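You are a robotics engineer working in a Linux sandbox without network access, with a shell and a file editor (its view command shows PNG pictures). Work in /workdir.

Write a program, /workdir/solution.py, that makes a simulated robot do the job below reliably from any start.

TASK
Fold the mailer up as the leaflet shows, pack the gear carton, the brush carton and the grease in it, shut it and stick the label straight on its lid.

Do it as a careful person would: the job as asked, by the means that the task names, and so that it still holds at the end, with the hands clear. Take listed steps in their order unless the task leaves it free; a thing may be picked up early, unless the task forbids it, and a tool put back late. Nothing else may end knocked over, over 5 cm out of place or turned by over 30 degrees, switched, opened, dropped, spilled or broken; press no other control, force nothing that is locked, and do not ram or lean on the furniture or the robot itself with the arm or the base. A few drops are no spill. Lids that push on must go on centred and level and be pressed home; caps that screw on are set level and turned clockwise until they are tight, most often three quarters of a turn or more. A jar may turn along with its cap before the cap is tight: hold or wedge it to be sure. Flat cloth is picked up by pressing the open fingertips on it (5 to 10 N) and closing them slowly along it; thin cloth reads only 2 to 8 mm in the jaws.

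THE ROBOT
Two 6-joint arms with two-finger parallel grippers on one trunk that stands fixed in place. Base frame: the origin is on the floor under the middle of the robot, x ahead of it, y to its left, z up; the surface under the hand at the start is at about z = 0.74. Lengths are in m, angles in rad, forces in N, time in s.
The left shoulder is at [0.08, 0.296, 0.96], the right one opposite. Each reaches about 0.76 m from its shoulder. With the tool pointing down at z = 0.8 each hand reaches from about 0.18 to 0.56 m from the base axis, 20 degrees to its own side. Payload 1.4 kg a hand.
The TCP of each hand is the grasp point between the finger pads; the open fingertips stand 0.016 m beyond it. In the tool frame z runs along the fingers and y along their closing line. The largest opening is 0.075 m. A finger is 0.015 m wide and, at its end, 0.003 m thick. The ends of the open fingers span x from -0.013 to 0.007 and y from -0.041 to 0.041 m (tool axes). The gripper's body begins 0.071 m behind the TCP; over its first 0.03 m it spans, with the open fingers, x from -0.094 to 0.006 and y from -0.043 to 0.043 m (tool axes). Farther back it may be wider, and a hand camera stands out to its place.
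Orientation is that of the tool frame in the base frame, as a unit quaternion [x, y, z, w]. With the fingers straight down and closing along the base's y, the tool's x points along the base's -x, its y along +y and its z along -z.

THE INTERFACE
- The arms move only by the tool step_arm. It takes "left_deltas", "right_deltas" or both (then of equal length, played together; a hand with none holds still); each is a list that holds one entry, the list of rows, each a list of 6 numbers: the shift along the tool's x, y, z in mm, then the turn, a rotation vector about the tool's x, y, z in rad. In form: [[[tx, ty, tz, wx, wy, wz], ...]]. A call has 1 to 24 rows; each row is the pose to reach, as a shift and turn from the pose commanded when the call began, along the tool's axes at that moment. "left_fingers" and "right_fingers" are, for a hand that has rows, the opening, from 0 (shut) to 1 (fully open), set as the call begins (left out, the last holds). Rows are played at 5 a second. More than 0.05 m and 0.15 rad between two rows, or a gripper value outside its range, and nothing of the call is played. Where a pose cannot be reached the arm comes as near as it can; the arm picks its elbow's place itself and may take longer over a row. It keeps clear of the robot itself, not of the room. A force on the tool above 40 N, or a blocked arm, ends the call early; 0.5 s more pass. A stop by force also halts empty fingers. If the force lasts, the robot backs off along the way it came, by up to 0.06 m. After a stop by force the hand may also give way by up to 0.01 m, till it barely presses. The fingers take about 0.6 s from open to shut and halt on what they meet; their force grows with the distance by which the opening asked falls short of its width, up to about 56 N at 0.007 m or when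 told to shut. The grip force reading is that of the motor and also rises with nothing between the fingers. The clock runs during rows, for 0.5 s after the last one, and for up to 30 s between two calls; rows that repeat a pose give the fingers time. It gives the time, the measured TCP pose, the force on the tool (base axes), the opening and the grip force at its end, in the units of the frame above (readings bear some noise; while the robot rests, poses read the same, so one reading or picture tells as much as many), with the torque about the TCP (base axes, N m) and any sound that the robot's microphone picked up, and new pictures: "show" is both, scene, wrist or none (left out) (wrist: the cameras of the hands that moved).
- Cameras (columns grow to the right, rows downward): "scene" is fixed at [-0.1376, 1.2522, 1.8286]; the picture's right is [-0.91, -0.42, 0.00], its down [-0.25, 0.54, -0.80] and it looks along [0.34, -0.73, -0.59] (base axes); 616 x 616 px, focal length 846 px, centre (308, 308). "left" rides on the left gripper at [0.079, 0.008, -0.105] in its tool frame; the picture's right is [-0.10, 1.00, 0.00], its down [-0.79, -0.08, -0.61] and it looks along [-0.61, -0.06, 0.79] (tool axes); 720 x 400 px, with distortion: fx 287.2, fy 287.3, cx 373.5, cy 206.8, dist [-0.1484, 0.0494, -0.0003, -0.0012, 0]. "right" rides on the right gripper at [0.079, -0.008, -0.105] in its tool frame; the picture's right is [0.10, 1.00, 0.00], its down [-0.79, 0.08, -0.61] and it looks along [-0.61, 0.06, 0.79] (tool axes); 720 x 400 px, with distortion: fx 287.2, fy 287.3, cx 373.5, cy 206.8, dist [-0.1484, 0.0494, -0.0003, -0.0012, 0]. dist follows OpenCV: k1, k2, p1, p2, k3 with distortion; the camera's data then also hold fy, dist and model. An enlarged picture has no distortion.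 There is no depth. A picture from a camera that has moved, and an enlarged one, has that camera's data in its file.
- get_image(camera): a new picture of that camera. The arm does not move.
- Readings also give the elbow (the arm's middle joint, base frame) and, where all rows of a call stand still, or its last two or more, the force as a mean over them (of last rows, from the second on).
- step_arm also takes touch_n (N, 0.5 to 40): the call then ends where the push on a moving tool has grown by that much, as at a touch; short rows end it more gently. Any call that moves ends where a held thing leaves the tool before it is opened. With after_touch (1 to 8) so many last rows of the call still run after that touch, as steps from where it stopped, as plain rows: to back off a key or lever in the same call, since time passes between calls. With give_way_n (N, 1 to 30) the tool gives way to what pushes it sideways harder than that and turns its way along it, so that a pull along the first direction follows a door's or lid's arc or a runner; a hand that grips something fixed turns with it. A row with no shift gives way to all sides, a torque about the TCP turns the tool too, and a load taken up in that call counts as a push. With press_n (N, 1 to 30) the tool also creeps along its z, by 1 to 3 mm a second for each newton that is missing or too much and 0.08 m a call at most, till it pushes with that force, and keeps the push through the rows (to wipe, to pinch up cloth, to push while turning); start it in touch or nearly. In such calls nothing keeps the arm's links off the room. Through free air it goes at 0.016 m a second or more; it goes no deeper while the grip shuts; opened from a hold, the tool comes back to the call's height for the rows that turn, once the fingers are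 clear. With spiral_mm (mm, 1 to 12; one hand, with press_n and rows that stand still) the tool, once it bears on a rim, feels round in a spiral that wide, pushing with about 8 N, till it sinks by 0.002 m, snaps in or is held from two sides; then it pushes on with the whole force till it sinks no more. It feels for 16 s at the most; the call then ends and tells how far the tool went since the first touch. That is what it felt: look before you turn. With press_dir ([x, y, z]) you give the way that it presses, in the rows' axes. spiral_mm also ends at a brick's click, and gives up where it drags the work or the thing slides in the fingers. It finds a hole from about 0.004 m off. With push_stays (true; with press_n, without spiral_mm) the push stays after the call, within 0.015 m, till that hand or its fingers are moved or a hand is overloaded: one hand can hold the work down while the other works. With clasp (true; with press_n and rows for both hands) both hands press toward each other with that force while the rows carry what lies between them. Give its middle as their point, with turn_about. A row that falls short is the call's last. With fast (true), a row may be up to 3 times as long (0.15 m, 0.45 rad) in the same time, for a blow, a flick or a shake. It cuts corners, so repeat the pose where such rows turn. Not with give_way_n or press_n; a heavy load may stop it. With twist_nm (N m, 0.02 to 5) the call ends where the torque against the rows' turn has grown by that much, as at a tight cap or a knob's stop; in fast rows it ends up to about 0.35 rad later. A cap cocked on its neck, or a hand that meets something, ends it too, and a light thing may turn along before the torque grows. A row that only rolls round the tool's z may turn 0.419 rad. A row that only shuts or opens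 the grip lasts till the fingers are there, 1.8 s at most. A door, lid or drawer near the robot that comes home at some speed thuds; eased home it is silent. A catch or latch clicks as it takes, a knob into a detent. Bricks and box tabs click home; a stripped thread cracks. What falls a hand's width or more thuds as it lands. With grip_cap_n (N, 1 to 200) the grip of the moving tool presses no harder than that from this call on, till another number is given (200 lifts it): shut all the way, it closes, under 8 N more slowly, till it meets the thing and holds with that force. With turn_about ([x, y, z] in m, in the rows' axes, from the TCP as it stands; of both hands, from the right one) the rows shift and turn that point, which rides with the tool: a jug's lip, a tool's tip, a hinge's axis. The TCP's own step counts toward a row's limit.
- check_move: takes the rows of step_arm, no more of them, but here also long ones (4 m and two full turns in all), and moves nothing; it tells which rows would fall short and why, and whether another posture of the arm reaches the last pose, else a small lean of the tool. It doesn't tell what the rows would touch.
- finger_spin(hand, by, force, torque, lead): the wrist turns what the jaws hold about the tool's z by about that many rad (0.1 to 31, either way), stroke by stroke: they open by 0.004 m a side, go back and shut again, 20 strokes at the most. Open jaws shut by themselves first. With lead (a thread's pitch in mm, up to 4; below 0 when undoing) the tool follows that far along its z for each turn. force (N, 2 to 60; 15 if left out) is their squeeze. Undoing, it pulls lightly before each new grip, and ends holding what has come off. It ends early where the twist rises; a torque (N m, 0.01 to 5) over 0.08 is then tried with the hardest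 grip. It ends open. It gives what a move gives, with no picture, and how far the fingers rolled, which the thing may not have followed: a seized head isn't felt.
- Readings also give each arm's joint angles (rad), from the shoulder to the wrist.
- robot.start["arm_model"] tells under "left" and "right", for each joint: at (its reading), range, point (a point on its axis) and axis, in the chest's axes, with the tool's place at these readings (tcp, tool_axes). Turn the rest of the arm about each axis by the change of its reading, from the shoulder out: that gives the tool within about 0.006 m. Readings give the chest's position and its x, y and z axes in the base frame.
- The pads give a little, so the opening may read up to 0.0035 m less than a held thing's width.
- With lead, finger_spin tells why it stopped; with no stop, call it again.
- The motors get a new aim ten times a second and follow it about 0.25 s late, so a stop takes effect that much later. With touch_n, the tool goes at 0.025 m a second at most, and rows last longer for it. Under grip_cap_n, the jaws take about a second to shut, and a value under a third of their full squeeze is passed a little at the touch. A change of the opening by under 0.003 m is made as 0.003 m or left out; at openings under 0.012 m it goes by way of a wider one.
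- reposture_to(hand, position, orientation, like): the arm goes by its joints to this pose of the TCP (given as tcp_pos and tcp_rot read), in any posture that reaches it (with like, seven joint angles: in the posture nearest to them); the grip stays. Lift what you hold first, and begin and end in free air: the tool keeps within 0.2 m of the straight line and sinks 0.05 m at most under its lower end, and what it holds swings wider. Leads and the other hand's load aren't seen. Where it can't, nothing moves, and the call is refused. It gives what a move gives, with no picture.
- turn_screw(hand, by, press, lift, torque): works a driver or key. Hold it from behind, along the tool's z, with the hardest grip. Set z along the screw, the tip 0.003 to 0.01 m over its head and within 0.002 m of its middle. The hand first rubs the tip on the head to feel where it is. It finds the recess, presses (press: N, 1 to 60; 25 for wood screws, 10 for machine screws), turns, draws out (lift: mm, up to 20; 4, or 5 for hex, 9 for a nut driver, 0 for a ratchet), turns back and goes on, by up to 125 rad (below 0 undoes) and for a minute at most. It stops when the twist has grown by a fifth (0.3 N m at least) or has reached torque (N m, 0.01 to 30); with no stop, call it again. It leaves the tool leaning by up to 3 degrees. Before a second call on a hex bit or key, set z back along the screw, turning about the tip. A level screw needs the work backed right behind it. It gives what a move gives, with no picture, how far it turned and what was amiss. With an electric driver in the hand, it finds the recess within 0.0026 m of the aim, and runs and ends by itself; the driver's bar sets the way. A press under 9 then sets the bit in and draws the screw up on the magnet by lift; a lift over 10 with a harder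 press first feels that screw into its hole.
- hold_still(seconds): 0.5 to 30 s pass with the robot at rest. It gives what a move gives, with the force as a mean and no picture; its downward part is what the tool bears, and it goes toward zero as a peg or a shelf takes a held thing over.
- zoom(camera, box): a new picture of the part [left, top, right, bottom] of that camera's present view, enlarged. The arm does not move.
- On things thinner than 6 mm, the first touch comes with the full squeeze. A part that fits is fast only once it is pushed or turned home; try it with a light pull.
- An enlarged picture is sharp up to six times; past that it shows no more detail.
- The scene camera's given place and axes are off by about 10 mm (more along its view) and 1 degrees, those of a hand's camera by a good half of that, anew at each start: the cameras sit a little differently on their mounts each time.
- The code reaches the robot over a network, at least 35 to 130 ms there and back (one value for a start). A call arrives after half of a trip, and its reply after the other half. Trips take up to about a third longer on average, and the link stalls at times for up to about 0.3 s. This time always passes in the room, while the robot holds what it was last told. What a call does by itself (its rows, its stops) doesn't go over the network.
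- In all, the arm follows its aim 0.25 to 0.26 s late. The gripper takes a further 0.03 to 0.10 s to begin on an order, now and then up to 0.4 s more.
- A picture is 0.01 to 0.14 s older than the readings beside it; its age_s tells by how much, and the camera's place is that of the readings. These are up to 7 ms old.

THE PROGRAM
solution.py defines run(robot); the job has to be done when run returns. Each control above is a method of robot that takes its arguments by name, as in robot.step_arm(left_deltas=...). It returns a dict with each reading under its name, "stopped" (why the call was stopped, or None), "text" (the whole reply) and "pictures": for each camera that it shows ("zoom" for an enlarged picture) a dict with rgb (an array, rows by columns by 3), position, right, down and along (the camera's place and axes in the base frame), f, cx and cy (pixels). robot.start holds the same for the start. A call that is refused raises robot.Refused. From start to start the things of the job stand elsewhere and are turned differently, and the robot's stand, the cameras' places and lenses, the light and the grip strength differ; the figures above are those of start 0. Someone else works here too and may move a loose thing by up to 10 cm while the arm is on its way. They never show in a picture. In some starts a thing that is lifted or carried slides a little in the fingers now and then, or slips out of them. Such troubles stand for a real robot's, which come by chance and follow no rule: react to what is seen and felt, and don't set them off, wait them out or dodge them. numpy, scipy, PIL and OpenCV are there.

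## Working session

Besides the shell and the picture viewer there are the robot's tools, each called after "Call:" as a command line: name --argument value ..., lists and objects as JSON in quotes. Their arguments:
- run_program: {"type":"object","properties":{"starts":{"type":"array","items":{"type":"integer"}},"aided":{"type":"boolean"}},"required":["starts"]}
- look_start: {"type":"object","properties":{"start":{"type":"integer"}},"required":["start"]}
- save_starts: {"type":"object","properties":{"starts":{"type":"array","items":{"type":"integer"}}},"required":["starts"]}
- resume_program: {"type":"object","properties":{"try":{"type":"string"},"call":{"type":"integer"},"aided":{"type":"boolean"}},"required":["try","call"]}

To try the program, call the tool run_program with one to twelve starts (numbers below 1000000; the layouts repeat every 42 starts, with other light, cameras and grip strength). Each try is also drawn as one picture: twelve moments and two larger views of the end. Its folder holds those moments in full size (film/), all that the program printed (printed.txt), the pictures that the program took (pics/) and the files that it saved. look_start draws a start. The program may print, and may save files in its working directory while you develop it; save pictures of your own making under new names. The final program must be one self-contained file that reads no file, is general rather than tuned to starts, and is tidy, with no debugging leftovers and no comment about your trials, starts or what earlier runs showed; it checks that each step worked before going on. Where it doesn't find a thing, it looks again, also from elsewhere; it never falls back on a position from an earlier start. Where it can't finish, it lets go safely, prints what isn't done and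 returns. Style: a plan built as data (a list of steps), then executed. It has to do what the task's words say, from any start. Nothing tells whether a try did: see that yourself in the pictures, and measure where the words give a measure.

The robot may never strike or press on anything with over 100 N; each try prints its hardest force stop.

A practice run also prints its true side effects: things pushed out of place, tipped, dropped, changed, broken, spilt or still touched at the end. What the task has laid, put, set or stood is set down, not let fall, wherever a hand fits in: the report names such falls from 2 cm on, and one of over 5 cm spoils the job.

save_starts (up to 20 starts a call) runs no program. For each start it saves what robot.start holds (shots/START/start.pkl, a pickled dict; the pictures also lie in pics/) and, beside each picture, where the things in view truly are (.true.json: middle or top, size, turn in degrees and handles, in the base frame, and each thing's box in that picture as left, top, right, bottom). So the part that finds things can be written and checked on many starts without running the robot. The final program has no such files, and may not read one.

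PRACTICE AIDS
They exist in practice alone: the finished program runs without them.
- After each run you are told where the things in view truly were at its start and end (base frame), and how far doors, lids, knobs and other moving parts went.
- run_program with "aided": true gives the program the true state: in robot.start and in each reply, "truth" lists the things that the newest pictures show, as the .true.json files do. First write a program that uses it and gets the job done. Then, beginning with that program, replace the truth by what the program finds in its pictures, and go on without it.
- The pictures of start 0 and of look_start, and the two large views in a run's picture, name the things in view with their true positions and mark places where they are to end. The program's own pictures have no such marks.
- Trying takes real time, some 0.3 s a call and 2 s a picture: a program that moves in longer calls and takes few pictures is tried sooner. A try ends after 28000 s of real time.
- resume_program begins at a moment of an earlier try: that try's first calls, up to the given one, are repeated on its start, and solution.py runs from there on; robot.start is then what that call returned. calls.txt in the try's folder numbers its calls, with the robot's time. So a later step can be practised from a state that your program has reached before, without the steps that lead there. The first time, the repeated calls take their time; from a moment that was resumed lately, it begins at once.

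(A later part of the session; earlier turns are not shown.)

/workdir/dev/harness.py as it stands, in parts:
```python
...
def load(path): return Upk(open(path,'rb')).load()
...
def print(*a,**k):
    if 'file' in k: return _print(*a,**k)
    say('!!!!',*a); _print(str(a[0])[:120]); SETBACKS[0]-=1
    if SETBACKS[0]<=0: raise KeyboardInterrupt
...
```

```bash
cd /workdir; for s in 1 2 5; do echo "== $s"; grep -B1 -A4 "do back_moves" runs/069_start$s/log.txt | cut -c1-120;  awk '/## raise the front/,/## raise the back/' runs/069_start$s/log.txt | grep -o " back=[0-9]*" | tr '\n' ' '; done; grep -A4 "do back_moves.*try 1" runs/069_start4/log.txt | cut -c1-120; awk '/## raise the front/,/## raise the back/' runs/069_start8/log.txt | cut -c1-120 | tail -18; sed -n '/^def arc/,/^def [a-z_]*(/p' src/f_hand.py; sed -n '/^class Bridge/,/^class WallPinch/p' src/f_hand.py; grep -n "PIN =" src/f_hand.py
```

```text
== 1
     . 109 L [-189 5 2] m[-1 1 2] F[0 -0 -14] w35.9  box[0.0 0.0 0.0]
  do back_moves  R+1 Pin try 0 109
     . 111 R [62 239 46] m[0 -1 -1] F[0 -0 0] w0.0  box[0.3 -0.0 -0.3]
     . 112 R [54 44 186] m[1 0 0] F[-0 -1 0] w0.0 lo=2 lid=8 box[0.3 -0.0 -0.3] tilt 4
     . 113 R [50 14 46] m[0 14 -9] F[0 -0 -5] w0.0 lo=-0 back=136 lid=4 rbe=-2 lbe=-2 box[0.0 -0.2 -0.2]
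     . 114 R [49 6 39] m[1 13 -11] F[-0 -6 -16] w0.0 back=144 rbe=-13 lid=9 lbe=-13 box[0.1 -0.1 -0.2]
== 2
     . 126 L [-191 4 2] m[1 2 2] F[0 -0 -14] w35.8  box[0.0 0.0 -0.0]
  do back_moves  R+1 Pin try 0 126
     . 128 R [62 236 45] m[1 2 1] F[1 -0 1] w0.0  box[-0.1 -0.0 0.0]
     . 129 R [56 42 186] m[-1 2 1] F[-1 -1 0] w0.0 lo=2 lid=8 box[-0.5 -0.3 0.2] tilt 3
     . 130 R [52 11 46] m[-2 16 -8] F[-1 -0 -6] w0.0 lo=-0 rbe=-3 back=137 lid=5 lbe=-3 box[-0.2 -0.2 -0.0]
     . 131 R [52 5 37] m[-2 14 -10] F[-0 -7 -17] w0.0 rbe=-15 back=145 lid=10 lbe=-15 box[-0.2 -0.1 -0.0]
== 5
     . 145 L [-188 5 3] m[-2 0 2] F[-0 -0 -14] w36.0  box[0.0 0.0 0.0]
  do back_moves  R+1 Pin try 0 145
     . 147 R [62 237 45] m[0 1 -1] F[0 -0 0] w0.0  box[-0.2 -0.1 -0.1]
     . 148 R [55 43 185] m[0 2 1] F[-0 -1 0] w0.0 lo=2 lid=8 box[0.2 0.1 -0.3] tilt 4
     . 149 R [51 10 48] m[-1 18 -11] F[-0 -0 -5] w0.0 lo=-0 lid=5 back=137 rbe=-2 lbe=-2 box[-0.1 -0.1 -0.1]
     . 150 R [49 0 40] m[1 19 -12] F[0 -5 -15] w0.0 back=144 lid=13 rbe=-14 lbe=-14 box[0.0 0.0 0.0]
  do back_moves  L-1 Pin try 1 128
     . 130 L [-61 241 28] m[-1 1 -3] F[-1 -0 -0] w0.0  box[0.2 0.3 -0.3]
     . 131 L [-54 43 185] m[-1 1 2] F[-0 -1 1] w0.0 lid=8 box[-0.1 0.1 0.1] tilt 2
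     . 132 L [-50 14 47] m[0 14 -10] F[1 -1 -5] w0.0 back=136 lid=4 lbe=-2 rbe=-2 box[0.4 0.1 -0.0]
     . 133 L [-48 7 39] m[-2 9 -16] F[0 -6 -17] w0.0 back=144 lbe=-13 lid=8 rbe=-13 box[0.3 0.0 -0.1]
  take L-1 Pin 120
     . 121 R [-92 1 2] m[-2 -0 1] F[-0 0 -0] w50.1  box[0.0 0.0 0.0]
     . 122 R [-93 1 73] m[-1 -1 1] F[-0 -0 0] w50.1  box[0.0 0.0 0.0]
   measure [124, 125] [406 26 -23] moved[-0.0 -0.0 0.0] 
     . 126 R [26 27 13] m[-1 2 1] F[0 0 1] w44.4  box[0.0 0.0 0.0]
     . 127 R [25 28 7] m[-0 1 -1] F[-0 0 -0] w44.4  box[0.0 0.0 0.0]
     . 128 R [27 28 4] m[-2 1 2] F[0 0 -5] w44.4  box[0.0 0.0 0.0]
     . 129 R [27 28 4] m[-2 1 3] F[1 -0 -9] w44.4  box[0.0 0.0 0.0]
     . 130 R [28 27 3] m[-3 2 4] F[1 -0 -14] w44.4  box[0.0 0.0 0.0]
  do front_moves  L-1 Pin try 0 130
     . 133 L [-45 -110 17] m[0 -1 -1] F[0 0 -0] w0.0  box[0.0 0.0 -0.0]
     . 134 L [-46 -94 29] m[1 -4 -3] F[1 4 -1] w0.0 front=51 box[0.0 0.0 -0.0]
     . 135 L [-46 -85 37] m[1 -3 1] F[-1 2 2] w0.0 front=64 box[0.0 0.0 -0.0]
     . 136 L [-46 -66 44] m[1 7 5] F[-0 3 1] w0.0 front=86 box[0.0 0.0 -0.0]
     . 137 L [-46 -32 32] m[1 13 -1] F[1 3 -5] w0.0 front=135 box[0.0 0.0 -0.0]
     . 142 L [-47 -79 92] m[2 -1 1] F[0 0 0] w0.0 front=83 lfe=-4 rfe=-4 box[0.2 0.1 -0.0]
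   measure [144, 145, 146] [406 26 -24] moved[0.2 0.1 -0.0] front=83
## raise the back wall | call 146 t 337 pics 30 cpu 61 real 488
def arc(angles, crease, contact, first, last, force=0.0, grip=0.0):
    """Path that folds a crease from one angle to another by pushing on a panel.
    While the panel is low, a push toward the crease keeps its edge from sliding down the finger."""
    panel, spot, edge, stances = contact
    path = []
    for angle in np.linspace(first, last, int(np.ceil(abs(last - first) / 8)) + 1):
        frame = panel_frames({**angles, crease: angle})[panel]
        axes = [np.interp(angle, list(stances), values) for values in zip(*stances.values())]
        inward = np.cross(frame[:3, :3] @ np.r_[PANELS[crease][2], 0], frame[:3, 2])
        push = force * frame[:3, 2] + grip * max(np.cos(angle * DEG), 0) * inward
        path.append((behind(frame, panel, spot, edge, axes), push))
    return path


# ---------------------------------------------------------------- ways to hold the mailer

class Hold:
    """Take and leave give a hold's moves; effort is its cost to the router when it's taken just to carry."""
    roles, effort, tip = (HOLDER,), 1.0, None

    def carry(self, shifts):
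        """Take the mailer through these shifts of its frame, just off the bench."""
        path = [raised(shift @ self.tip, 6) for shift in [np.eye(4)] + shifts]
        return Move({HOLDER: path + [shifts[-1] @ self.tip]}, 0.012, carrying=True)


class Bridge(Hold):
    """A pinch on the floor's card between two slots, with the fingertips' corners in the slots."""
    effort, span = 1.5, (0.031, 0.037)

    def __init__(self, x):
        self.tip = hand_at(x + 0.8, 0, 0.5, (-90, 32, 0), CORNER)

    def take(self, angles):
        down = raised(self.tip, 1.5)
        return [Move({HOLDER: [raised(down, 70), raised(down, 8)]}, fingers={HOLDER: 0.048}, grip_cap_n=200),
                Move({HOLDER: raised(down, 3)}, 0.004, taps=(-5, 0.7, 2.2, -0.8, 3.7, -2.3, 5.2, 1.4)),
                Move({HOLDER: (down, press(5))}, fingers={HOLDER: 0.0}, span=self.span, grip_cap_n=30, rest=8),
                Move({HOLDER: self.tip})]

    def leave(self, angles):
        return [Move({HOLDER: self.tip}, fingers={HOLDER: 0.05}, grip_cap_n=200, rest=2),
                Move({HOLDER: [raised(self.tip, 10), raised(self.tip, 70)]}, 0.02)]


class Pin(Hold):
    """Both fingertips press the card on the bench; the press builds up in stages."""

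    def __init__(self, tip, width):
        self.tip, self.width = tip, width

    def take(self, angles):
        return [Move({HOLDER: [raised(self.tip, 80), raised(self.tip, 8)]}, fingers={HOLDER: self.width}, grip_cap_n=200),
                Move({HOLDER: self.tip}, 0.006, rest=0)] \
            + [Move({HOLDER: (self.tip, press(force))}, 0.006, firm=True) for force in (5, 10, 15)]

    def leave(self, angles):
        return [Move({HOLDER: [self.tip, raised(self.tip, 8)]}, 0.006), Move({HOLDER: raised(self.tip, 80)})]


class WallPinch(Hold):
    """A pinch on the front wall, which stands the box firmly on the bench."""
    effort = 0.8
    tip = hand_at(-52, -HALF_DEPTH, 37, (-90, 30, 0))

    def take(self, angles):
        over = shifted(self.tip, 0, -50 * np.cos(angles["front"] * DEG), 0)
        return [Move({HOLDER: [raised(over, 80), raised(over, 30)]}, fingers={HOLDER: 0.032}, grip_cap_n=200),
                Move({HOLDER: over}, 0.01),
                Move({HOLDER: [blend(over, self.tip, 0.5), self.tip]}, 0.002, {HOLDER: 0.0}, {"front": 90}, span=ON_CARD, rest=4),
                Move({HOLDER: (self.tip, press(8))}, 0.005)]

    def leave(self, angles):
        return [Move({HOLDER: self.tip}), Move({HOLDER: self.tip}, fingers={HOLDER: 0.028}, rest=2),
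                Move({HOLDER: [raised(self.tip, 30), raised(self.tip, 80)]}, 0.02)]


class TuckPinch(Hold):
    """A pinch on the tuck flap of the upright lid."""
    tip = hand_at(-35, HALF_DEPTH, 190, (-90, 35, 0))

    def bent(self, bend):
        return self.riding({"back": 90, "lid": -bend / 8, "tuck": bend})

    def riding(self, angles):
        return panel_frames(angles)["tuck"] @ inverse(panel_frames({"back": 90})["tuck"]) @ self.tip

    def take(self, angles):
        over = pose(self.riding(angles)[:3, 3], self.tip[:3, :3])
        return [Move({HOLDER: [shifted(over, -50, 0, 35), shifted(over, -25, 0, 15)]}, fingers={HOLDER: 0.05}, grip_cap_n=200),
                Move({HOLDER: over}, 0.012),
                Move({HOLDER: [blend(over, self.tip, 0.5), self.tip]}, 0.004, {HOLDER: 0.0}, {"lid": 0, "tuck": 0},
                     span=ON_CARD, rest=4),
                Move({HOLDER: (self.tip, press(4))}, 0.005)]

    def leave(self, angles):
        tip = self.bent(angles["tuck"] if angles["tuck"] > 15 else 0)
        return [Move({HOLDER: tip}, 0.012), Move({HOLDER: tip}, fingers={HOLDER: 0.03}, rest=2),
                Move({HOLDER: [tip @ pose([0, 0, -0.06]), shifted(tip, -90, -40, 30)]}, 0.02)]


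class Backstop(Hold):
    """A finger behind the back wall, so that the box can be pushed from the front."""
    tip = hand_at(0, HALF_DEPTH + 7, 30, (-90, 30, 0), (0, -21))

    def take(self, angles):
        way = [shifted(self.tip, -150, 15, 90), shifted(self.tip, -40, 15, 30), shifted(self.tip, 0, 8, 0)]
        return [Move({HOLDER: way}, 0.02, {HOLDER: 0.042}, grip_cap_n=200), Move({HOLDER: self.tip}, 0.004)]

    def leave(self, angles):
        return [Move({HOLDER: [shifted(self.tip, 0, 12, 10), shifted(self.tip, -150, 15, 90)]}, 0.02)]

    def bracing(self, path):
        """The worker's path, with the holder pushing back from behind the box."""
        path = waypoints(path)
        return {WORKER: path, HOLDER: [(self.tip, np.array([0, -push[1], 0])) for _, push in path]}


class Clasp(Hold):
    """Both hands' shut fingers on the ends of the closed box, to slide it."""
    roles = (WORKER, HOLDER)
    tip = hand_at(97.5, 0, 22, (0, 20, 22))

    def paths(self, stages):
        """Both hands' paths through stages of (the box's shift, mm out, mm up, squeeze)."""
        return {role: [(shift @ cast.tip(shifted(self.tip, out, 0, up)), shift[:3, 0] * -cast.side * squeeze)
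                       for shift, out, up, squeeze in stages]
                for role, cast in ((WORKER, Cast("right", 1)), (HOLDER, Cast("left", -1)))}

    def take(self, angles):
        return [Move(self.paths([(np.eye(4), 25, 60, 0), (np.eye(4), 12, 0, 0)]), 0.02, {WORKER: 0.0, HOLDER: 0.0}),
                Move(self.paths([(np.eye(4), 0, 0, 0), (np.eye(4), 0, 0, 4)]), 0.005)]

    def carry(self, shifts):
        return Move(self.paths([(shift, 0, 0, 4) for shift in shifts]), 0.008)

    def leave(self, angles):
        return [Move(self.paths([(np.eye(4), 0, 0, 0), (np.eye(4), 15, 0, 0), (np.eye(4), 25, 60, 0)]), 0.012)]


BRIDGES = [Bridge(86), Bridge(-86)]
FLOOR_PIN = Pin(hand_at(-30, 29, 3, (-90, 35, 0), CORNER), 0.044)
FLAP_PIN = Pin(hand_at(-190, 0, 3, (0, 15, 0), CORNER), 0.036)
WALL_PINCH, TUCK_PINCH, BACKSTOP, CLASP = WallPinch(), TuckPinch(), Backstop(), Clasp()
class Bridge(Hold):
    """A pinch on the floor's card between two slots, with the fingertips' corners in the slots."""
    effort, span = 1.5, (0.031, 0.037)

    def __init__(self, x):
        self.tip = hand_at(x + 0.8, 0, 0.5, (-90, 32, 0), CORNER)

    def take(self, angles):
        down = raised(self.tip, 1.5)
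        return [Move({HOLDER: [raised(down, 70), raised(down, 8)]}, fingers={HOLDER: 0.048}, grip_cap_n=200),
                Move({HOLDER: raised(down, 3)}, 0.004, taps=(-5, 0.7, 2.2, -0.8, 3.7, -2.3, 5.2, 1.4)),
                Move({HOLDER: (down, press(5))}, fingers={HOLDER: 0.0}, span=self.span, grip_cap_n=30, rest=8),
                Move({HOLDER: self.tip})]

    def leave(self, angles):
        return [Move({HOLDER: self.tip}, fingers={HOLDER: 0.05}, grip_cap_n=200, rest=2),
                Move({HOLDER: [raised(self.tip, 10), raised(self.tip, 70)]}, 0.02)]


class Pin(Hold):
    """Both fingertips press the card on the bench; the press builds up in stages."""

    def __init__(self, tip, width):
        self.tip, self.width = tip, width

    def take(self, angles):
        return [Move({HOLDER: [raised(self.tip, 80), raised(self.tip, 8)]}, fingers={HOLDER: self.width}, grip_cap_n=200),
                Move({HOLDER: self.tip}, 0.006, rest=0)] \
            + [Move({HOLDER: (self.tip, press(force))}, 0.006, firm=True) for force in (5, 10, 15)]

    def leave(self, angles):
        return [Move({HOLDER: [self.tip, raised(self.tip, 8)]}, 0.006), Move({HOLDER: raised(self.tip, 80)})]


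class WallPinch(Hold):
257:FLOOR_PIN = Pin(hand_at(-30, 29, 3, (-90, 35, 0), CORNER), 0.044)
258:FLAP_PIN = Pin(hand_at(-190, 0, 3, (0, 15, 0), CORNER), 0.036)
```

```bash
cd /workdir; awk '/## roll and lock the left/,/## pack/' runs/069_start4/log.txt | awk '/do lock_side/{p=1} /measure/{if(p)print; p=0} p' | cut -c1-130 | grep -v "^     \. [0-9]* . \[[-0-9]* [-0-9]* 1[0-9][0-9]\]" | awk 'NR>5' | head -70
```

```text
     . 264 L [-79 -1 46] m[2 -3 -2] F[-1 -0 -2] w47.7 lt=99 li=18 box[-0.0 -0.1 0.1]
     . 265 L [-75 0 34] m[-3 -4 -4] F[-0 0 -3] w42.2 li=31 box[-0.2 -0.1 0.1]
     . 266 L [-77 -1 21] m[-3 -3 -2] F[-0 0 -3] w36.3 li=48 box[-0.2 -0.1 0.1]
     . 267 L [-82 -1 20] m[-1 -2 2] F[-1 -2 2] w26.6 li=59 box[-0.3 -0.1 0.2]
     . 268 L [-85 -2 21] m[-2 -2 1] F[-1 -1 1] w20.4 li=80 lt=85 box[-0.2 -0.1 0.1]
   !! 269 stopped in row 2 (left hand): the held thing left the tool; the commanded pose is now the 
     . 271 L [-89 -4 21] m[-0 1 1] F[-0 -0 1] w14.1 li=106 lfe=90 lt=70 box[-0.4 -0.1 0.7]
     . 272 L [-91 -4 21] m[0 1 1] F[-0 -0 -1] w8.5 li=109 box[-0.4 -0.1 0.7]
     . 273 L [-92 -4 21] m[1 0 1] F[-0 -1 -11] w8.5  box[-0.3 -0.4 0.4]
     . 274 L [-91 -13 13] m[0 10 9] F[-1 -0 -3] w11.8  box[-0.8 -0.5 0.4]
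     . 275 L [-91 -8 17] m[0 4 5] F[-1 -0 2] w11.5  box[-0.8 -0.5 0.4]
     . 277 L [-89 -6 20] m[-1 2 2] F[-1 0 1] w14.4  box[-0.8 -0.5 0.4]
     . 278 L [-91 -7 19] m[0 3 3] F[-0 0 -1] w8.5  box[-0.8 -0.5 0.4]
     . 279 L [-91 -6 20] m[0 3 2] F[-0 0 -12] w8.5  box[-0.8 -0.5 0.4]
     . 280 L [-91 -14 12] m[0 10 9] F[-1 -0 -3] w10.7  box[-1.3 -0.6 0.4]
     . 281 L [-91 -13 13] m[0 9 9] F[-1 0 2] w10.7  box[-1.2 -0.8 0.4]
     . 283 L [-88 -7 19] m[-1 3 3] F[-0 0 1] w13.7  box[-1.2 -0.8 0.4]
     . 284 L [-91 -6 19] m[1 2 3] F[-0 0 -1] w8.9  box[-1.2 -0.8 0.4]
     . 285 L [-92 -5 20] m[1 2 2] F[-0 -0 -11] w8.9  box[-1.2 -0.8 0.4]
     . 286 L [-91 -14 12] m[1 10 10] F[-1 -0 -3] w12.9  box[-1.1 -1.1 0.4]
     . 287 L [-91 -5 19] m[0 2 3] F[-0 -0 1] w12.9  box[-1.1 -1.1 0.4]
     . 289 L [-89 -5 20] m[-1 1 2] F[-0 -0 1] w12.9  box[-1.1 -1.1 0.4]
     . 290 L [-91 -4 21] m[1 1 1] F[-0 -0 -1] w8.9  box[-1.1 -1.1 0.4]
     . 291 L [-91 -4 21] m[1 0 1] F[-0 -0 -12] w8.9  box[-1.1 -1.1 0.4]
     . 292 L [-91 -13 12] m[0 9 10] F[-1 -1 -2] w10.7  box[-1.1 -1.3 0.7]
     . 293 L [-90 -14 11] m[-1 10 10] F[-2 -1 4] w10.4  box[-1.1 -1.3 0.7]
     . 295 L [-89 -8 17] m[-1 4 4] F[-1 0 2] w28.5  box[-1.1 -1.3 0.6]
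   measure [299, 300, 301] [380 -73 -13] moved[-1.3 -1.4 0.8] lo=90 lt=70 li=109
  do lock_side_moves  R+1 WallPinch try 0 335
     . 337 R [187 -14 55] m[1 4 3] F[0 1 0] w52.2 ro=47 box[0.1 -0.1 -0.1]
     . 338 R [121 -13 88] m[0 3 0] F[-1 2 -2] w52.2 ro=88 box[0.1 -0.1 -0.1]
     . 339 R [92 -8 83] m[1 5 2] F[-1 1 -2] w52.2 ri=12 rt=40 ro=90 rbe=90 box[0.1 -0.1 -0.1]
     . 340 R [82 -8 56] m[-3 4 3] F[0 -0 -1] w52.2 rt=92 box[0.1 -0.1 -0.1]
     . 341 R [80 -5 44] m[-3 1 -0] F[1 1 -4] w48.5 rt=97 ri=24 box[0.1 -0.1 -0.1]
     . 342 R [74 -6 29] m[4 3 2] F[1 -0 -2] w42.5 ri=37 box[0.2 0.2 -0.1]
     . 343 R [77 -8 17] m[4 4 2] F[1 0 -3] w37.0 ri=51 box[0.1 -0.1 -0.1]
     . 344 R [81 -9 18] m[2 5 4] F[0 -1 1] w27.4 ri=60 box[0.1 -0.1 -0.1]
   !! 345 stopped in row 3 (right hand): the held thing left the tool; the commanded pose is now the
     . 347 R [86 -8 19] m[1 5 3] F[0 1 -1] w17.4 ri=93 rt=76 box[1.1 0.5 -0.4]
   !! 348 stopped in row 2 (right hand): the held thing left the tool; the commanded pose is now the
     . 350 R [89 -8 19] m[0 4 2] F[0 1 -0] w12.9 ri=104 rt=71 box[1.2 1.0 -0.7]
     . 351 R [90 -8 19] m[0 4 2] F[0 1 -2] w8.5 ri=111 box[1.2 1.0 -0.7]
     . 352 R [90 -8 19] m[0 4 3] F[0 -0 -11] w8.5  box[1.2 1.0 -0.7]
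     . 353 R [90 -16 12] m[0 13 10] F[0 -1 -1] w11.5 ri=109 box[1.5 0.9 -0.6]
     . 354 R [90 -7 20] m[0 3 1] F[0 1 -1] w11.5  box[1.5 0.9 -0.6]
     . 356 R [91 -5 22] m[-1 1 0] F[-0 1 -1] w14.4  box[1.5 0.9 -0.6]
     . 357 R [91 -6 21] m[-0 2 1] F[0 1 -3] w8.5  box[1.5 0.9 -0.6]
     . 358 R [90 -6 21] m[0 2 1] F[0 0 -12] w8.5  box[1.7 0.9 -0.7]
     . 359 R [89 -15 15] m[1 11 7] F[1 2 -6] w11.1  box[1.7 0.9 -0.7]
   !! 360 stopped in row 4 (right hand): the held thing left the tool; the commanded pose is now the
   !! 361 stopped in row 2 (right hand): the held thing left the tool; the commanded pose is now the
     . 364 R [90 -14 16] m[1 10 6] F[0 1 0] w11.1  box[1.9 1.6 -0.7]
     . 366 R [90 -6 20] m[-1 2 2] F[-0 -0 1] w14.1  box[1.9 1.9 -0.7]
     . 367 R [91 -6 20] m[-0 2 2] F[-0 0 -2] w8.5 ri=111 rt=69 box[1.9 1.6 -0.7]
     . 368 R [90 -7 19] m[0 4 3] F[0 -1 -10] w8.5 lt=56 box[1.9 1.4 -0.9]
     . 369 R [91 -17 14] m[-0 13 8] F[0 1 -6] w12.6 ri=109 box[1.8 1.1 -1.0]
     . 370 R [90 -4 21] m[0 0 1] F[0 -1 1] w12.6  box[1.8 1.1 -1.0]
     . 372 R [90 -3 22] m[-0 -1 -0] F[-0 -0 0] w12.6  box[1.8 1.1 -1.0]
     . 373 R [91 -3 22] m[-1 -1 -1] F[-0 0 -2] w8.9  box[1.8 1.1 -1.0]
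     . 374 R [90 -3 22] m[0 -0 0] F[0 -0 -12] w8.9  box[1.8 1.1 -1.0]
     . 375 R [90 -16 11] m[0 12 11] F[0 -2 1] w10.7  box[2.1 1.1 -0.9]
     . 376 R [90 -16 11] m[0 12 11] F[0 -2 7] w10.4  box[2.1 1.1 -0.9]
     . 378 R [90 -5 19] m[1 1 3] F[0 -3 4] w28.5  box[2.1 1.1 -0.9]
   measure [381, 382, 383] [383 -123 11] moved[2.1 1.0 -1.0] ro=90 rt=70 ri=109
```

```bash
cd /workdir; for s in 1 2 4 5; do echo == $s; grep ">>" runs/069_start$s/log.txt | cut -c1-90 | tr '\n' ';' | sed 's/   >> //g; s/sound: //g'; echo; done; grep -n " lo=5\| ro=5\| lo=6\| ro=6" runs/069_start4/log.txt | cut -c1-170 | head
```

```text
== 1
250 heard: click, click;301 heard: click, click;
== 2
295 heard: click, click;367 heard: click, click;
== 4

== 5
292 heard: click, click;367 heard: click, click;
295:     . 401 L [-52 -51 114] m[1 -1 3] F[-0 0 1] w27.8 li=64 lo=52 box[2.8 14.5 -3.4]
354:     . 486 R [121 74 125] m[0 1 1] F[0 -0 1] w0.0 ri=63 rt=53 rbe=86 ro=51 box[-1.0 0.0 -0.0]
394:     . 551 L [-4 -65 86] m[4 -4 2] F[0 0 -0] w0.0 lo=50 ri=65 box[0.1 0.2 -0.0]
399:   measure [558, 559] [365 -65 2] moved[0.0 0.0 -0.0] front=83 back=84 lid=-1 tuck=37 rfe=92 rbe=87 ro=51 rt=54 ri=65 rw=85 lfe=93 lbe=88 lo=50 lt=54 li=65 lw=87
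417:   measure [585, 586] [365 -65 2] moved[0.0 0.0 -0.0] front=83 back=85 lid=-1 tuck=38 rfe=92 rbe=87 ro=51 rt=53 ri=65 rw=85 lfe=93 lbe=88 lo=51 lt=54 li=65 lw=87
430:     . 605 L [-4 -67 84] m[4 -5 1] F[1 1 -1] w0.0 lo=52 box[-0.3 0.3 0.1]
```

```bash
cd /workdir; for sc in "1 250" "1 301" "2 295" "2 367" "5 292" "5 367"; do set -- $sc; echo == $1; grep -B4 -A3 ">> $2 heard" runs/069_start$1/log.txt | cut -c6-110 | sed 's/box\[.*//' | grep -v "!!"; done; cat > /tmp/q.py <<'E'
import pickle,sys
for s in (1,2,4,5):
    f=open(f'/workdir/runs/069_start{s}/records.pkl','rb')
    try:
        while 1:
            r=pickle.load(f)
            if r['phase'].startswith('roll'): print(s,r['n'],r['phase'][18:23],{k.replace(' ','')[:7]:round(v,1) for k,v in r['tangles'].items() if k in('front','back') or 'ear' in k})
    except EOFError: pass
E
python3 /tmp/q.py | tr -d "{}'" | awk 'NR%1==0' | cut -c1-140 | grep -v "^[125]" 
```

```text
== 1
. 245 L [-88 -4 24] m[-2 1 -2] F[-0 -0 -12] w10.1 li=109 lfe=91 lt=69 
. 246 L [-91 -12 9] m[1 8 13] F[-2 -0 -2] w12.0 li=102 lt=78 lbe=90 
. 247 L [-91 -6 18] m[0 3 4] F[-1 0 1] w11.8 li=100 lt=80 
. 249 L [-89 -6 20] m[-1 2 2] F[-1 0 1] w14.7  
 250 heard: click, click
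. 250 L [-91 -5 19] m[0 2 3] F[-1 -0 -1] w9.0  
. 251 L [-92 -4 20] m[2 1 2] F[-0 -0 0] w28.1  
. 252 L [-91 -5 115] m[0 1 2] F[-0 0 0] w28.1  
== 1
. 296 R [81 -2 20] m[2 -1 2] F[0 -2 3] w26.7 ri=58 
 297 stopped in row 3 (right hand): the held thing left the tool; the commanded pose is now the
. 299 R [87 -5 21] m[-0 1 1] F[-0 -0 -1] w19.1 ri=88 rt=80 
 300 stopped in row 2 (right hand): the held thing left the tool; the commanded pose is now the
 301 heard: click, click
. 302 R [90 -4 21] m[-0 0 1] F[-0 0 -0] w13.9 ri=99 
. 303 R [91 -4 21] m[-0 0 1] F[-0 -0 1] w27.9  
. 304 R [91 -3 118] m[-0 -1 -1] F[0 0 -1] w27.9  
== 2
. 290 L [-92 -2 20] m[1 -2 1] F[-0 -0 -12] w8.6  
. 291 L [-92 -9 7] m[1 6 15] F[-1 -0 -3] w11.8 li=101 lt=79 
. 292 L [-91 -5 19] m[1 2 3] F[0 0 0] w11.5  
. 294 L [-89 -5 24] m[-1 1 -2] F[1 1 -2] w14.7  
 295 heard: click, click
. 295 L [-91 -4 24] m[1 0 -3] F[1 1 -3] w9.0  
. 296 L [-91 -4 23] m[0 -0 -1] F[1 1 -1] w27.8 li=99 
. 297 L [-90 -3 115] m[-0 -1 2] F[1 1 -1] w27.8  
== 2
. 362 R [93 -6 19] m[-3 3 3] F[-0 -0 -11] w9.0  
. 363 R [91 -18 10] m[-0 14 11] F[-0 1 -4] w12.8  
. 364 R [91 -5 21] m[-0 2 1] F[0 0 -1] w12.8  
. 366 R [90 -4 22] m[-1 0 0] F[0 0 -0] w12.8  
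 367 heard: click, click
. 367 R [92 -4 21] m[-2 0 0] F[-0 0 -2] w9.0  
. 368 R [91 -2 23] m[-1 -2 -1] F[0 0 -0] w28.2 ri=99 
. 369 R [91 -2 117] m[-0 -2 0] F[0 -0 0] w28.2  
== 5
. 287 L [-90 -5 20] m[-1 2 2] F[-0 -1 -11] w8.8  
. 288 L [-89 -18 12] m[-2 14 10] F[-0 0 -3] w10.9 li=101 
. 289 L [-89 -13 15] m[-1 9 7] F[-0 -0 2] w10.9  
. 291 L [-89 -10 17] m[-1 6 5] F[-0 -0 2] w13.8  
 292 heard: click, click
. 292 L [-90 -9 17] m[-1 6 5] F[0 -0 -0] w9.2 lt=80 
. 293 L [-90 -4 20] m[-1 1 2] F[0 -2 3] w28.1  
. 294 L [-90 -3 117] m[-1 -0 0] F[-0 0 -0] w28.1  
== 5
. 362 R [92 -5 15] m[-1 2 7] F[0 -0 2] w12.6  
. 364 R [90 -5 18] m[-0 1 3] F[0 -0 1] w12.6  
. 365 R [92 -4 18] m[-1 0 4] F[0 -0 -1] w8.8 ri=105 rt=75 
. 366 R [92 -5 17] m[-1 1 5] F[0 -1 -11] w8.8  
 367 heard: click, click
. 367 R [92 -12 8] m[-2 8 14] F[1 -0 -2] w9.9 ri=100 rt=80 
. 368 R [94 -4 16] m[-3 0 5] F[-0 -0 1] w27.9  
. 369 R [92 -3 115] m[-1 -1 2] F[-0 -0 0] w27.9  
4 237 left  front: 90.3, rightfr: 79.9, leftfro: 92.9, back: 70.7, rightba: 87.4, leftbac: 90.8
4 250 left  front: 89.6, rightfr: 79.9, leftfro: 92.8, back: 71.4, rightba: 87.4, leftbac: 90.7
4 258 left  front: 89.6, rightfr: 79.9, leftfro: 92.8, back: 86.4, rightba: 87.4, leftbac: 90.7
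4 301 left  front: 89.4, rightfr: 79.9, leftfro: 89.5, back: 85.7, rightba: 87.3, leftbac: 89.5
4 312 right front: 88.4, rightfr: 79.9, leftfro: 89.5, back: 85.5, rightba: 87.3, leftbac: 89.5
4 322 right front: 89.7, rightfr: 79.9, leftfro: 89.1, back: 85.2, rightba: 87.3, leftbac: 88.6
4 335 right front: 86.6, rightfr: 89.5, leftfro: 89.1, back: 84.9, rightba: 87.3, leftbac: 87.9
4 383 right front: 86.6, rightfr: 89.5, leftfro: 88.2, back: 86.0, rightba: 89.5, leftbac: 88.1
```

```bash
cd /workdir; for s in 2 5; do echo == $s; awk '/## tuck the flap/,/try 1|## press/' runs/069_start$s/log.txt | grep -v "^     \. [0-9]* R" | cut -c6-130 | tail -17; done; sed -n '160,161p;273,274p' runs/069_start8/calls.txt | cut -c1-200; ls runs/069_start8
```

```text
== 2
e L-1 Backstop 552
asure [554, 555] [381 -59 2] moved[-0.0 0.1 -0.2] 
curl_tuck_moves  L-1 Backstop try 0 557
. 559 L [13 -84 134] m[1 2 5] F[-1 0 1] w0.0  box[0.3 -0.6 -0.2]
. 560 L [11 -75 100] m[3 8 4] F[1 3 -1] w0.0 tuck=69 lid=43 box[0.1 -0.9 -0.2]
. 561 L [11 -46 75] m[3 2 5] F[0 3 -0] w0.0 tuck=113 box[0.1 -0.9 -0.2]
. 563 L [14 -90 164] m[0 1 3] F[-0 0 1] w0.0 tuck=62 lid=40 box[1.0 -0.5 -0.3]
asure [565, 566, 567] [380 -60 2] moved[1.0 -0.5 -0.3] tuck=62
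tuck_in_moves  L-1 Backstop try 0 567
. 569 L [3 -24 154] m[2 0 5] F[-0 0 1] w55.7  box[0.0 0.0 -0.0]
. 570 L [5 -36 116] m[1 0 1] F[0 1 -1] w55.7 tuck=66 lid=56 lt=81 box[-0.3 -0.1 -0.5]
. 571 L [7 -25 95] m[-1 9 3] F[1 5 -2] w56.0 tuck=96 lid=65 box[-0.3 -0.1 -0.5]
. 572 L [7 -31 82] m[-1 12 5] F[1 5 -3] w52.5 tuck=91 lid=72 box[-0.3 0.2 -0.5]
. 573 L [7 -35 71] m[-1 12 7] F[-1 3 -2] w47.0 tuck=86 lid=77 box[-0.2 0.9 -0.5]
. 574 L [6 -50 129] m[0 2 4] F[-1 -0 1] w46.4 tuck=62 lid=46 box[0.1 1.6 0.0]
asure [576, 577, 578] [382 -60 2] moved[-0.0 1.5 -0.2] lid=44 tuck=62
tuck_in_moves  L-1 Backstop try 1 578
== 5
e L-1 Backstop 550
asure [552, 553] [360 8 7] moved[-0.0 -0.0 -0.1] 
curl_tuck_moves  L-1 Backstop try 0 555
. 557 L [13 -85 137] m[1 2 2] F[-1 0 1] w0.0  box[0.0 -0.4 -0.3]
. 558 L [13 -76 102] m[1 8 2] F[1 3 -2] w0.0 tuck=67 lid=44 box[0.6 -1.4 -0.7]
. 559 L [13 -47 77] m[1 3 2] F[1 3 -1] w0.0 tuck=112 lid=42 box[0.6 -1.4 -0.7]
. 561 L [14 -90 164] m[-0 1 2] F[-0 -0 1] w0.0 tuck=61 lid=40 box[0.4 -1.1 -0.6]
asure [563, 564, 565] [359 8 6] moved[0.4 -1.1 -0.6] tuck=61
tuck_in_moves  L-1 Backstop try 0 565
. 567 L [6 -26 157] m[0 2 2] F[-0 -0 1] w55.8  box[0.0 0.0 0.0]
. 568 L [6 -37 117] m[-0 0 -1] F[1 1 -1] w55.8 tuck=66 lid=56 box[0.2 0.0 -0.0]
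. 569 L [6 -25 96] m[-0 8 2] F[2 5 -3] w55.9 tuck=99 lid=62 box[0.2 0.0 -0.0]
. 570 L [9 -27 86] m[-3 8 1] F[0 4 -3] w52.2 tuck=103 box[0.2 0.0 -0.0]
. 571 L [9 -27 79] m[-3 3 -1] F[-0 2 -3] w45.1 tuck=112 lid=68 box[-0.1 0.1 -0.5]
. 572 L [6 -49 132] m[-0 1 1] F[-0 -0 1] w44.4 tuck=104 lid=65 box[-0.8 -0.2 -0.1]
asure [574, 575, 576] [359 9 6] moved[-0.8 0.1 -0.1] lid=65 tuck=104
ess the lid home | call 576 t 1208 pics 127 cpu 84 real 1530
160 366.3 s step_arm
161 371.0 s step_arm
calls.txt
ck_146.pkl
ck_3.pkl
ck_59.pkl
ck_95.pkl
film
film.png
log.txt
pics
printed.txt
records.pkl
solution.py
```

```bash
cd /workdir; cat src/j_pilot.py; sed -n '/^class Arm/,/^class Survey/p;/^class Rig/,$p' src/d_arm.py
```

```text
# ---------------------------------------------------------------- through free air

ROOMY = 0.035
JOINT_WEIGHTS = np.array([1.0, 1.0, 0.8, 0.6, 0.6, 0.5])
NO_LOAD = np.zeros((0, 4))
ITEM_LOAD = np.array([(x, y, -5, 14) for x in (-12, 12) for y in (-16, 16)]) * MM
LABEL_LOAD = np.array([(x, 0, z, 14) for x in (-16, 16) for z in (10, 35, 58)]) * MM


def in_wrist_view(cameras, points):
    """For each pose of a hand's camera, which points it sees past its own fingers."""
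    local = (points - cameras[:, None, :3, 3]) @ cameras[:, :3, :3]
    x, y = np.moveaxis(local[..., :2] / np.maximum(local[..., 2:], 1e-3), -1, 0)
    return (np.abs(x) < 1.25) & (y > -0.68) & (y < 0.55) & (np.abs(x) > 0.6 * y + 0.03)


class Pilot:
    """Takes the hands from place to place, clear of the room and of each other."""

    def __init__(self, rig, room, scene_eye):
        self.rig, self.room, self.scene_eye = rig, room, scene_eye
        self.loads, self.ceiling = {name: NO_LOAD for name in HANDS}, BENCH
        self.random = np.random.default_rng(0)

    def bulk(self, name, q=None, width=0.0):
        arm = self.rig.arms[name]
        q, width = (arm.posture[None], arm.width) if q is None else (q, width)
        return arm.linkage.balls(q, np.vstack([hand_balls(width), self.loads[name]]), whole=True)

    def gaps(self, name, q, width=0.0):
        """The least gap to anything in each of these postures."""
        balls = self.bulk(name, q, width)
        lower, upper = balls[:, :-len(UPPER_ARM)], balls[:, -len(UPPER_ARM):]
        return np.min([least_gaps(self.room.blocks + self.room.loose_blocks, lower[:, 2:]),
                       (lower[..., 2] - lower[..., 3]).min(1) - self.ceiling,
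                       ball_gaps(lower[:, 3:], self.bulk(other_hand(name))), ball_gaps(lower[:, ARM_BALLS:], upper)], 0)

    @staticmethod
    def along(corners, count):
        """Postures at even steps along each of these broken lines."""
        shares = np.linspace(0, corners.shape[1] - 1, count)
        k = np.minimum(shares.astype(int), corners.shape[1] - 2)
        return corners[:, k] + (shares - k)[:, None] * (corners[:, k + 1] - corners[:, k])

    def way(self, name, first, last, width):
        """Corners of a clear and short way between two postures."""
        arm = self.rig.arms[name]
        ends = self.gaps(name, np.array([first, last]), width)
        low = np.min([arm.linkage.low + arm.errors[:6] + [0.15, 0.15, 0.15, 0.15, 0.35, 0.15], first, last], 0)
        high = np.max([arm.linkage.high + arm.errors[:6] - [0.15, 0.15, 0.15, 0.15, 0.35, 0.15], first, last], 0)

        def rate(ways):
            q = self.along(ways, 37)
            gaps = self.gaps(name, q.reshape(-1, 6), width).reshape(len(ways), -1)
            steps = np.linalg.norm(np.diff(q, axis=1) * JOINT_WEIGHTS, axis=2)
            gone = np.c_[np.zeros(len(ways)), steps.cumsum(1)]
            wanted = np.minimum(ROOMY, np.minimum(ends[0] + 0.12 * gone, ends[1] + 0.12 * (gone[:, -1:] - gone)))
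            short = np.maximum(wanted - gaps, 0)[:, 1:] / 0.008
            safe = (gaps > np.minimum(0.003, ends.min() - 0.003)).all(1)
            return gone[:, -1] + (short ** 2 * steps).sum(1) + 5 * ~safe, short.max(1), safe

        ways = np.linspace(first, last, 4)[None]
        for attempt in range(16):
            costs, short, safe = rate(ways)
            k = costs.argmin()
            if safe[k] and (short[k] < (0.6 if attempt < 2 else 1.2) or attempt > 4):
                return ways[k]
            ways = np.repeat(ways[k][None], 48, 0)
            spread = self.random.choice([0.05, 0.12, 0.25, 0.5], (47, 1, 1)) / JOINT_WEIGHTS
            ways[1:, 1:3] += spread * (self.random.normal(size=(47, 1, 6)) + self.random.normal(size=(47, 2, 6))) / 2
            if attempt == 0:
                for row, rise in enumerate((40, 80, 130, 180), 1):
                    ways[row, 1:3] = arm.linkage.joints(raised(arm.linkage.tips(np.array([first, last])), rise))
            ways = np.where(np.isnan(ways), ways[0], ways).clip(low, high)
        raise Failed(f"the {name} hand finds no free way")

    def path(self, name, goal, width):
        """Fingertip poses, a row apart, that lead to the goal."""
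        arm = self.rig.arms[name]
        last = arm.linkage.joints(goal[None])[0]
        if not np.isfinite(last).all():
            raise Failed(f"the {name} hand can't reach {np.round(goal[:3, 3], 3)}")
        first = arm.linkage.joints(arm.aim[None])[0]
        first = first if np.abs(first - arm.posture).max() < 0.3 else arm.posture
        if np.abs(last - first).max() < 0.12:
            return [goal]
        q = self.along(self.way(name, first, last, width)[None], 151)[0]
        tips = arm.linkage.tips(q)
        steps = np.array([twist(inverse(a) @ b) for a, b in zip(tips, tips[1:])])
        rows = np.max([np.linalg.norm(steps[:, :3], axis=1) / 0.034, np.linalg.norm(steps[:, 3:], axis=1) / 0.098,
                       np.abs(np.diff(q, axis=0)).max(1) / 0.14], 0).cumsum()
        marks = np.linspace(0, rows[-1], int(np.ceil(rows[-1])) + 1)[1:-1]
        return [tips[k] for k in np.searchsorted(rows, marks) + 1] + [goal]

    def fly(self, name, goal, width=None, rest=1):
        arm = self.rig.arms[name]
        carrying = len(self.loads[name]) > 0
        fingers = {} if carrying or width is None else {name: width}
        self.rig.move({name: self.path(name, goal, max(arm.width, width or 0.0))}, 0.04, fingers, rest, carrying)

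    def hiding(self, name, q, points):
        """The share of these points that the arm hides from the scene camera in each posture."""
        return balls_hide(self.bulk(name, q), np.tile(self.scene_eye, (len(q), 1)), points).mean(1)

    def effort(self, name, q):
        return np.linalg.norm((q - self.rig.arms[name].posture) * JOINT_WEIGHTS, axis=1)

    def distance_to_box(self, name):
        return np.linalg.norm((self.rig.arms[name].tip - self.room.box)[:3, 3])

    def usable(self, name, tips, gap, most):
        """Some of these poses that the hand can take with this gap to everything, and their postures."""
        q, margin = self.room.postures(name, tips)
        keep = np.flatnonzero(margin > 0.012)[:4 * most]
        keep = keep[self.gaps(name, q[keep]) > gap][:most] if len(keep) else keep
        return tips[keep], q[keep]

    def outlooks(self, name, target, nearest, farthest, most=150):
        """Poses from which the hand's camera looks at a place from all round."""
        count = 3000
        azimuth, roll = self.random.uniform(-np.pi, np.pi, (2, count))
        slant = np.arccos(self.random.uniform(0.55, 1, count))
        axes = turns(2, azimuth) @ turns(1, np.pi - slant) @ turns(2, roll)
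        cameras = np.tile(np.eye(4), (count, 1, 1))
        cameras[:, :3, 3] = target - axes[:, :, 2] * self.random.uniform(nearest, farthest, (count, 1))
        cameras[:, :3, :3] = axes @ turns(0, -self.random.uniform(0.2, 0.4, count))
        arm = self.rig.arms[name]
        return self.usable(name, np.concatenate([arm.aim[None], cameras @ inverse(arm.camera)]), 0.028, most)

    def vantage(self, name, points, nearest, farthest):
        """The pose from which the hand's camera sees these points best, while the scene camera sees them too."""
        tips, q = self.outlooks(name, points.mean(0), nearest, farthest)
        if not len(tips):
            raise Failed(f"the {name} hand finds no place to look from")
        cameras = tips @ self.rig.arms[name].camera
        eyes = cameras[:, :3, 3]
        seen = in_wrist_view(cameras, points) & ~balls_hide(self.bulk(other_hand(name)), eyes, points)
        if self.room.box is not None:
            frames = {panel: self.room.box @ frame for panel, frame in panel_frames(self.room.angles).items()}
            seen &= ~np.array([card_hides(frames, eye, points, 2 * MM) for eye in eyes])
        worth = seen.mean(1) - 0.35 * self.hiding(name, q, points) - 0.07 * self.effort(name, q) \
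            - 0.6 * np.linalg.norm(eyes - points.mean(0), axis=1)
        return tips[worth.argmax()]

    def berth(self, name):
        """A pose out at the arm's own side that leaves the scene camera its view of the bench."""
        side = self.rig.arms[name].side
        tips = np.array([pose([0.06 + reach * np.cos(swing * DEG), side * (0.3 + reach * np.sin(swing * DEG)), height],
                              tool_axes(side * swing, lean, side * swing))
                         for swing in (55, 70, 85) for reach in (0.22, 0.3, 0.38) for height in (0.9, 0.96) for lean in (0, 25)])
        tips, q = self.usable(name, tips, 0.03, len(tips))
        bench = np.array([(x, y, BENCH + 0.04) for x in np.linspace(0.26, 0.6, 8) for y in np.linspace(-0.35, 0.4, 16)])
        return tips[(self.hiding(name, q, bench) + 0.02 * np.abs(q[:, 0] - LEVEL[0])).argmin()]
class Arm:
    def __init__(self, name, start):
        self.name = name
        self.side = 1 if name == "left" else -1
        chest = pose(start["chest position"], turn(rotvec(np.array(start["chest axes"]).T)))
        self.chain = Chain(start["arm_model"][name], chest)
        self.real = Chain(start["arm_model"][name], chest)
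        self.linkage = Linkage(self.chain)
        self.take_reading(start)
        self.mount = inverse(self.read) @ View(start["pictures"][name]).frame
        self.set_errors(ERROR_MEAN.copy())
        self.resync()

    def take_reading(self, reply):
        rotation = Rotation.from_quat(reply[self.name + "_tcp_rot"]).as_matrix()
        self.read = pose(reply[self.name + "_tcp_pos"], rotation)
        self.q = self.chain.solve(self.read, np.array(reply[self.name + "_joint angles"])[self.chain.used])[0]
        self.width = reply[self.name + "_gripper_width"]

    def resync(self):
        """Take the present pose for the commanded one."""
        self.command, self.q_command, self.q_aim, self.lead = self.read, self.q, self.q, np.zeros(6)
        self.aim, self.push = self.tip, NO_PUSH

    def set_errors(self, errors):
        self.errors = errors
        frame = np.eye(4)
        for k, (point, axis) in enumerate(zip(self.chain.point, self.chain.axis)):
            frame = frame @ pose(point) @ nudge(errors[12 + 6 * k:18 + 6 * k]) @ pose(-point)
            self.real.point[k], self.real.axis[k] = apply(frame, point), frame[:3, :3] @ axis
            frame = frame @ hinge(point, axis, errors[k])
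        self.real.tool = frame @ self.chain.tool @ TIP
        self.camera = inverse(TIP) @ self.mount @ nudge(errors[-6:])

    def weight_torques(self, q):
        tool, points, axes = self.chain.forward(q)
        centres = [(points[k] + points[k + 1]) / 2 for k in (1, 2, 3)] + [points[5], apply(tool, [-0.04, 0, -0.1])]
        torques = np.zeros(6)
        for k, (centre, mass) in enumerate(zip(centres, (1.2, 1.0, 0.45, 0.4, 0.7)), 2):
            lever = centre - points[:k]
            torques[:k] -= 9.81 * mass * (axes[:k, 0] * lever[:, 1] - axes[:k, 1] * lever[:, 0])
        return torques

    def sag(self, q):
        torques = self.weight_torques(q)
        return self.errors[6:12] * torques + PLAY * np.tanh(torques / 0.05)

    def tip_at(self, q):
        """Real pose of the fingertips' middle for these joint readings."""
        return self.real.forward(q + self.sag(q))[0]

    @property
    def strain(self):
        """The joints' torques against what the hand touches."""
        return STIFFNESS * (self.q_command - self.lead - self.q)

    @property
    def tip(self):
        return self.tip_at(self.q - self.errors[6:12] * self.strain)

    @property
    def posture(self):
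        """The real joint angles."""
        return self.q + self.errors[:6] + self.sag(self.q)

    def levers(self, q):
        """Joint torques for each newton at the fingertips."""
        tool, points, axes = self.chain.forward(q)
        return np.cross(axes, apply(tool, TIP[:3, 3]) - points)

    @property
    def force(self):
        """The force with which the fingertips push, from the joints' give."""
        weights = 1 / (STIFFNESS * FRICTION.clip(0.2 * DEG))
        return np.linalg.lstsq(self.levers(self.q) * weights[:, None], self.strain * weights, rcond=None)[0]

    def joints_for(self, tip, near):
        """Joint readings that bring the real fingertips to this pose, and their margin to the joints' ends."""
        q, margin = self.real.solve(tip, near)
        return q - self.sag(q), margin

    def order(self, q, push):
        """The tool pose to command next, leading the joints by their friction and by their give under the push."""
        self.lead = np.clip(self.lead + 2 * (q - self.q_aim), -FRICTION, FRICTION)
        self.q_aim, self.aim, self.push = q, self.tip_at(q), push
        self.q_command = q + self.lead + (1 / STIFFNESS + self.errors[6:12]) * (self.levers(q) @ push)
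        self.command = self.chain.forward(self.q_command)[0]
        return self.command

    def camera_model(self, q):
        """The real camera pose, with its derivatives (in its own axes) by the errors and by the joints."""
        tip, points, axes = self.real.forward(q + self.sag(q))
        frame = tip @ self.camera
        back, lever = frame[:3, :3].T, frame[:3, 3] - points
        joints = np.vstack([back @ np.cross(axes, lever).T, back @ axes.T])
        columns = [joints, joints * self.weight_torques(q)]
        link = np.eye(3)
        for k in range(6):
            columns.append(np.block([[back @ link, back @ np.cross(link.T, lever[k]).T],
                                     [np.zeros((3, 3)), back @ link]]))
            link = turn(axes[k] * (q[k] - self.chain.at[k] + self.errors[k])) @ link
        return frame, np.hstack(columns + [np.eye(6)]), joints


class Survey:
class Rig:
    """The robot, driven by real fingertip poses."""

    def __init__(self, robot):
        self.robot = robot
        self.arms = {name: Arm(name, robot.start) for name in HANDS}
        self.reply, self.clicks = robot.start, 0

    def note(self, reply):
        self.reply = reply
        self.clicks += reply["text"].count("click")
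        for arm in self.arms.values():
            arm.take_reading(reply)
        return reply

    def look(self, camera):
        return View(self.robot.get_image(camera=camera)["pictures"][camera])

    def zoom(self, camera, box):
        return View(self.robot.zoom(camera=camera, box=[int(v) for v in box])["pictures"]["zoom"])

    def rows(self, paths, pace):
        """Each hand's joints and push, row by row, with a pause at sharp corners, which the arms would cut."""
        paths = {name: waypoints(path) for name, path in paths.items()}
        last = {name: (self.arms[name].aim, self.arms[name].push) for name in paths}
        joints = {name: self.arms[name].q_aim for name in paths}
        rows, speeds = [], {name: np.zeros(3) for name in paths}
        for k in range(max(len(path) for path in paths.values())):
            goal = {name: path[min(k, len(path) - 1)] for name, path in paths.items()}
            count = 1
            for name in paths:
                step = twist(inverse(last[name][0]) @ goal[name][0])
                needs = (np.linalg.norm(step[:3]) / pace, np.linalg.norm(step[3:]) / min(0.11, 10 * pace),
                         np.linalg.norm(goal[name][1] - last[name][1]) / 2.5)
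                count = max(count, int(np.ceil(max(needs) - 0.05)))
            before, speeds = speeds, {name: (goal[name][0] - last[name][0])[:3, 3] / count for name in paths}
            if any(np.linalg.norm(old) > 0.011 and old @ new < 0.7 * np.linalg.norm(old) * np.linalg.norm(new)
                   for old, new in zip(before.values(), speeds.values())):
                rows.append(rows[-1])
            for share in np.arange(1, count + 1) / count:
                row = {}
                for name in paths:
                    (a, push_a), (b, push_b) = last[name], goal[name]
                    joints[name], margin = self.arms[name].joints_for(blend(a, b, share), joints[name])
                    if margin < 0.03:
                        raise Failed(f"the {name} hand can't reach {np.round(b[:3, 3], 3)}")
                    row[name] = joints[name], push_a + share * (push_b - push_a)
                rows.append(row)
            last = goal
        return rows

    def move(self, paths, pace=0.03, fingers=None, rest=1, carrying=False, **options):
        """Follow lists of fingertip poses, each with a push if need be, at pace metres a row.
        Card that brushes both fingers passes for a held thing; unless carrying, its leaving stops nothing."""
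        rows, brushes = self.rows(paths, pace), 4
        rows += [rows[-1]] * rest
        for name, width in (fingers or {}).items():
            options[name + "_fingers"] = float(np.clip(width / 0.075, 0, 1))
        while rows:
            size = int(np.ceil(len(rows) / np.ceil(len(rows) / 24)))
            for name in rows[0]:
                arm = self.arms[name]
                origin = inverse(arm.command)
                deltas = [twist(origin @ arm.order(*row[name])) for row in rows[:size]]
                options[name + "_deltas"] = [np.round(np.array(deltas) / [MM, MM, MM, 1, 1, 1], 5).tolist()]
            reply = self.note(self.robot.step_arm(**options))
            stop = reply["stopped"] or ("a hand fell short of its path" if "out of reach" in reply["text"] else "")
            if stop:
                idle = {name: (arm.aim, arm.push) for name, arm in self.arms.items() if name not in paths}
                for arm in self.arms.values():
                    arm.resync()
                row = re.search(r"row (\d+)", stop)
                if carrying or not row or "left the tool" not in stop or not brushes:
                    raise Failed(stop)
                size, brushes = max(int(row.group(1)) - 1, 0), brushes - 1
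                goal = {name: (self.arms[name].tip_at(q), push) for name, (q, push) in rows[size].items()}
                self.move({**goal, **idle}, 0.02, rest=0)
            rows = rows[size:]
        return reply

    def wait(self, seconds):
        self.note(self.robot.hold_still(seconds=seconds))

    def settle(self, name, target, push):
        """Bring a hand onto the target in spite of the joints' friction: along its push, if it has one."""
        arm = self.arms[name]
        for _ in range(3):
            miss = (target - arm.tip)[:3, 3]
            if push.any():
                miss = unit(push) * np.clip(miss @ unit(push), -0.006, 0.006)
            if np.linalg.norm(miss) < 0.8 * MM:
                break
            self.move({name: (pose(arm.aim[:3, 3] + miss, target[:3, :3]), push)}, 0.007)
```

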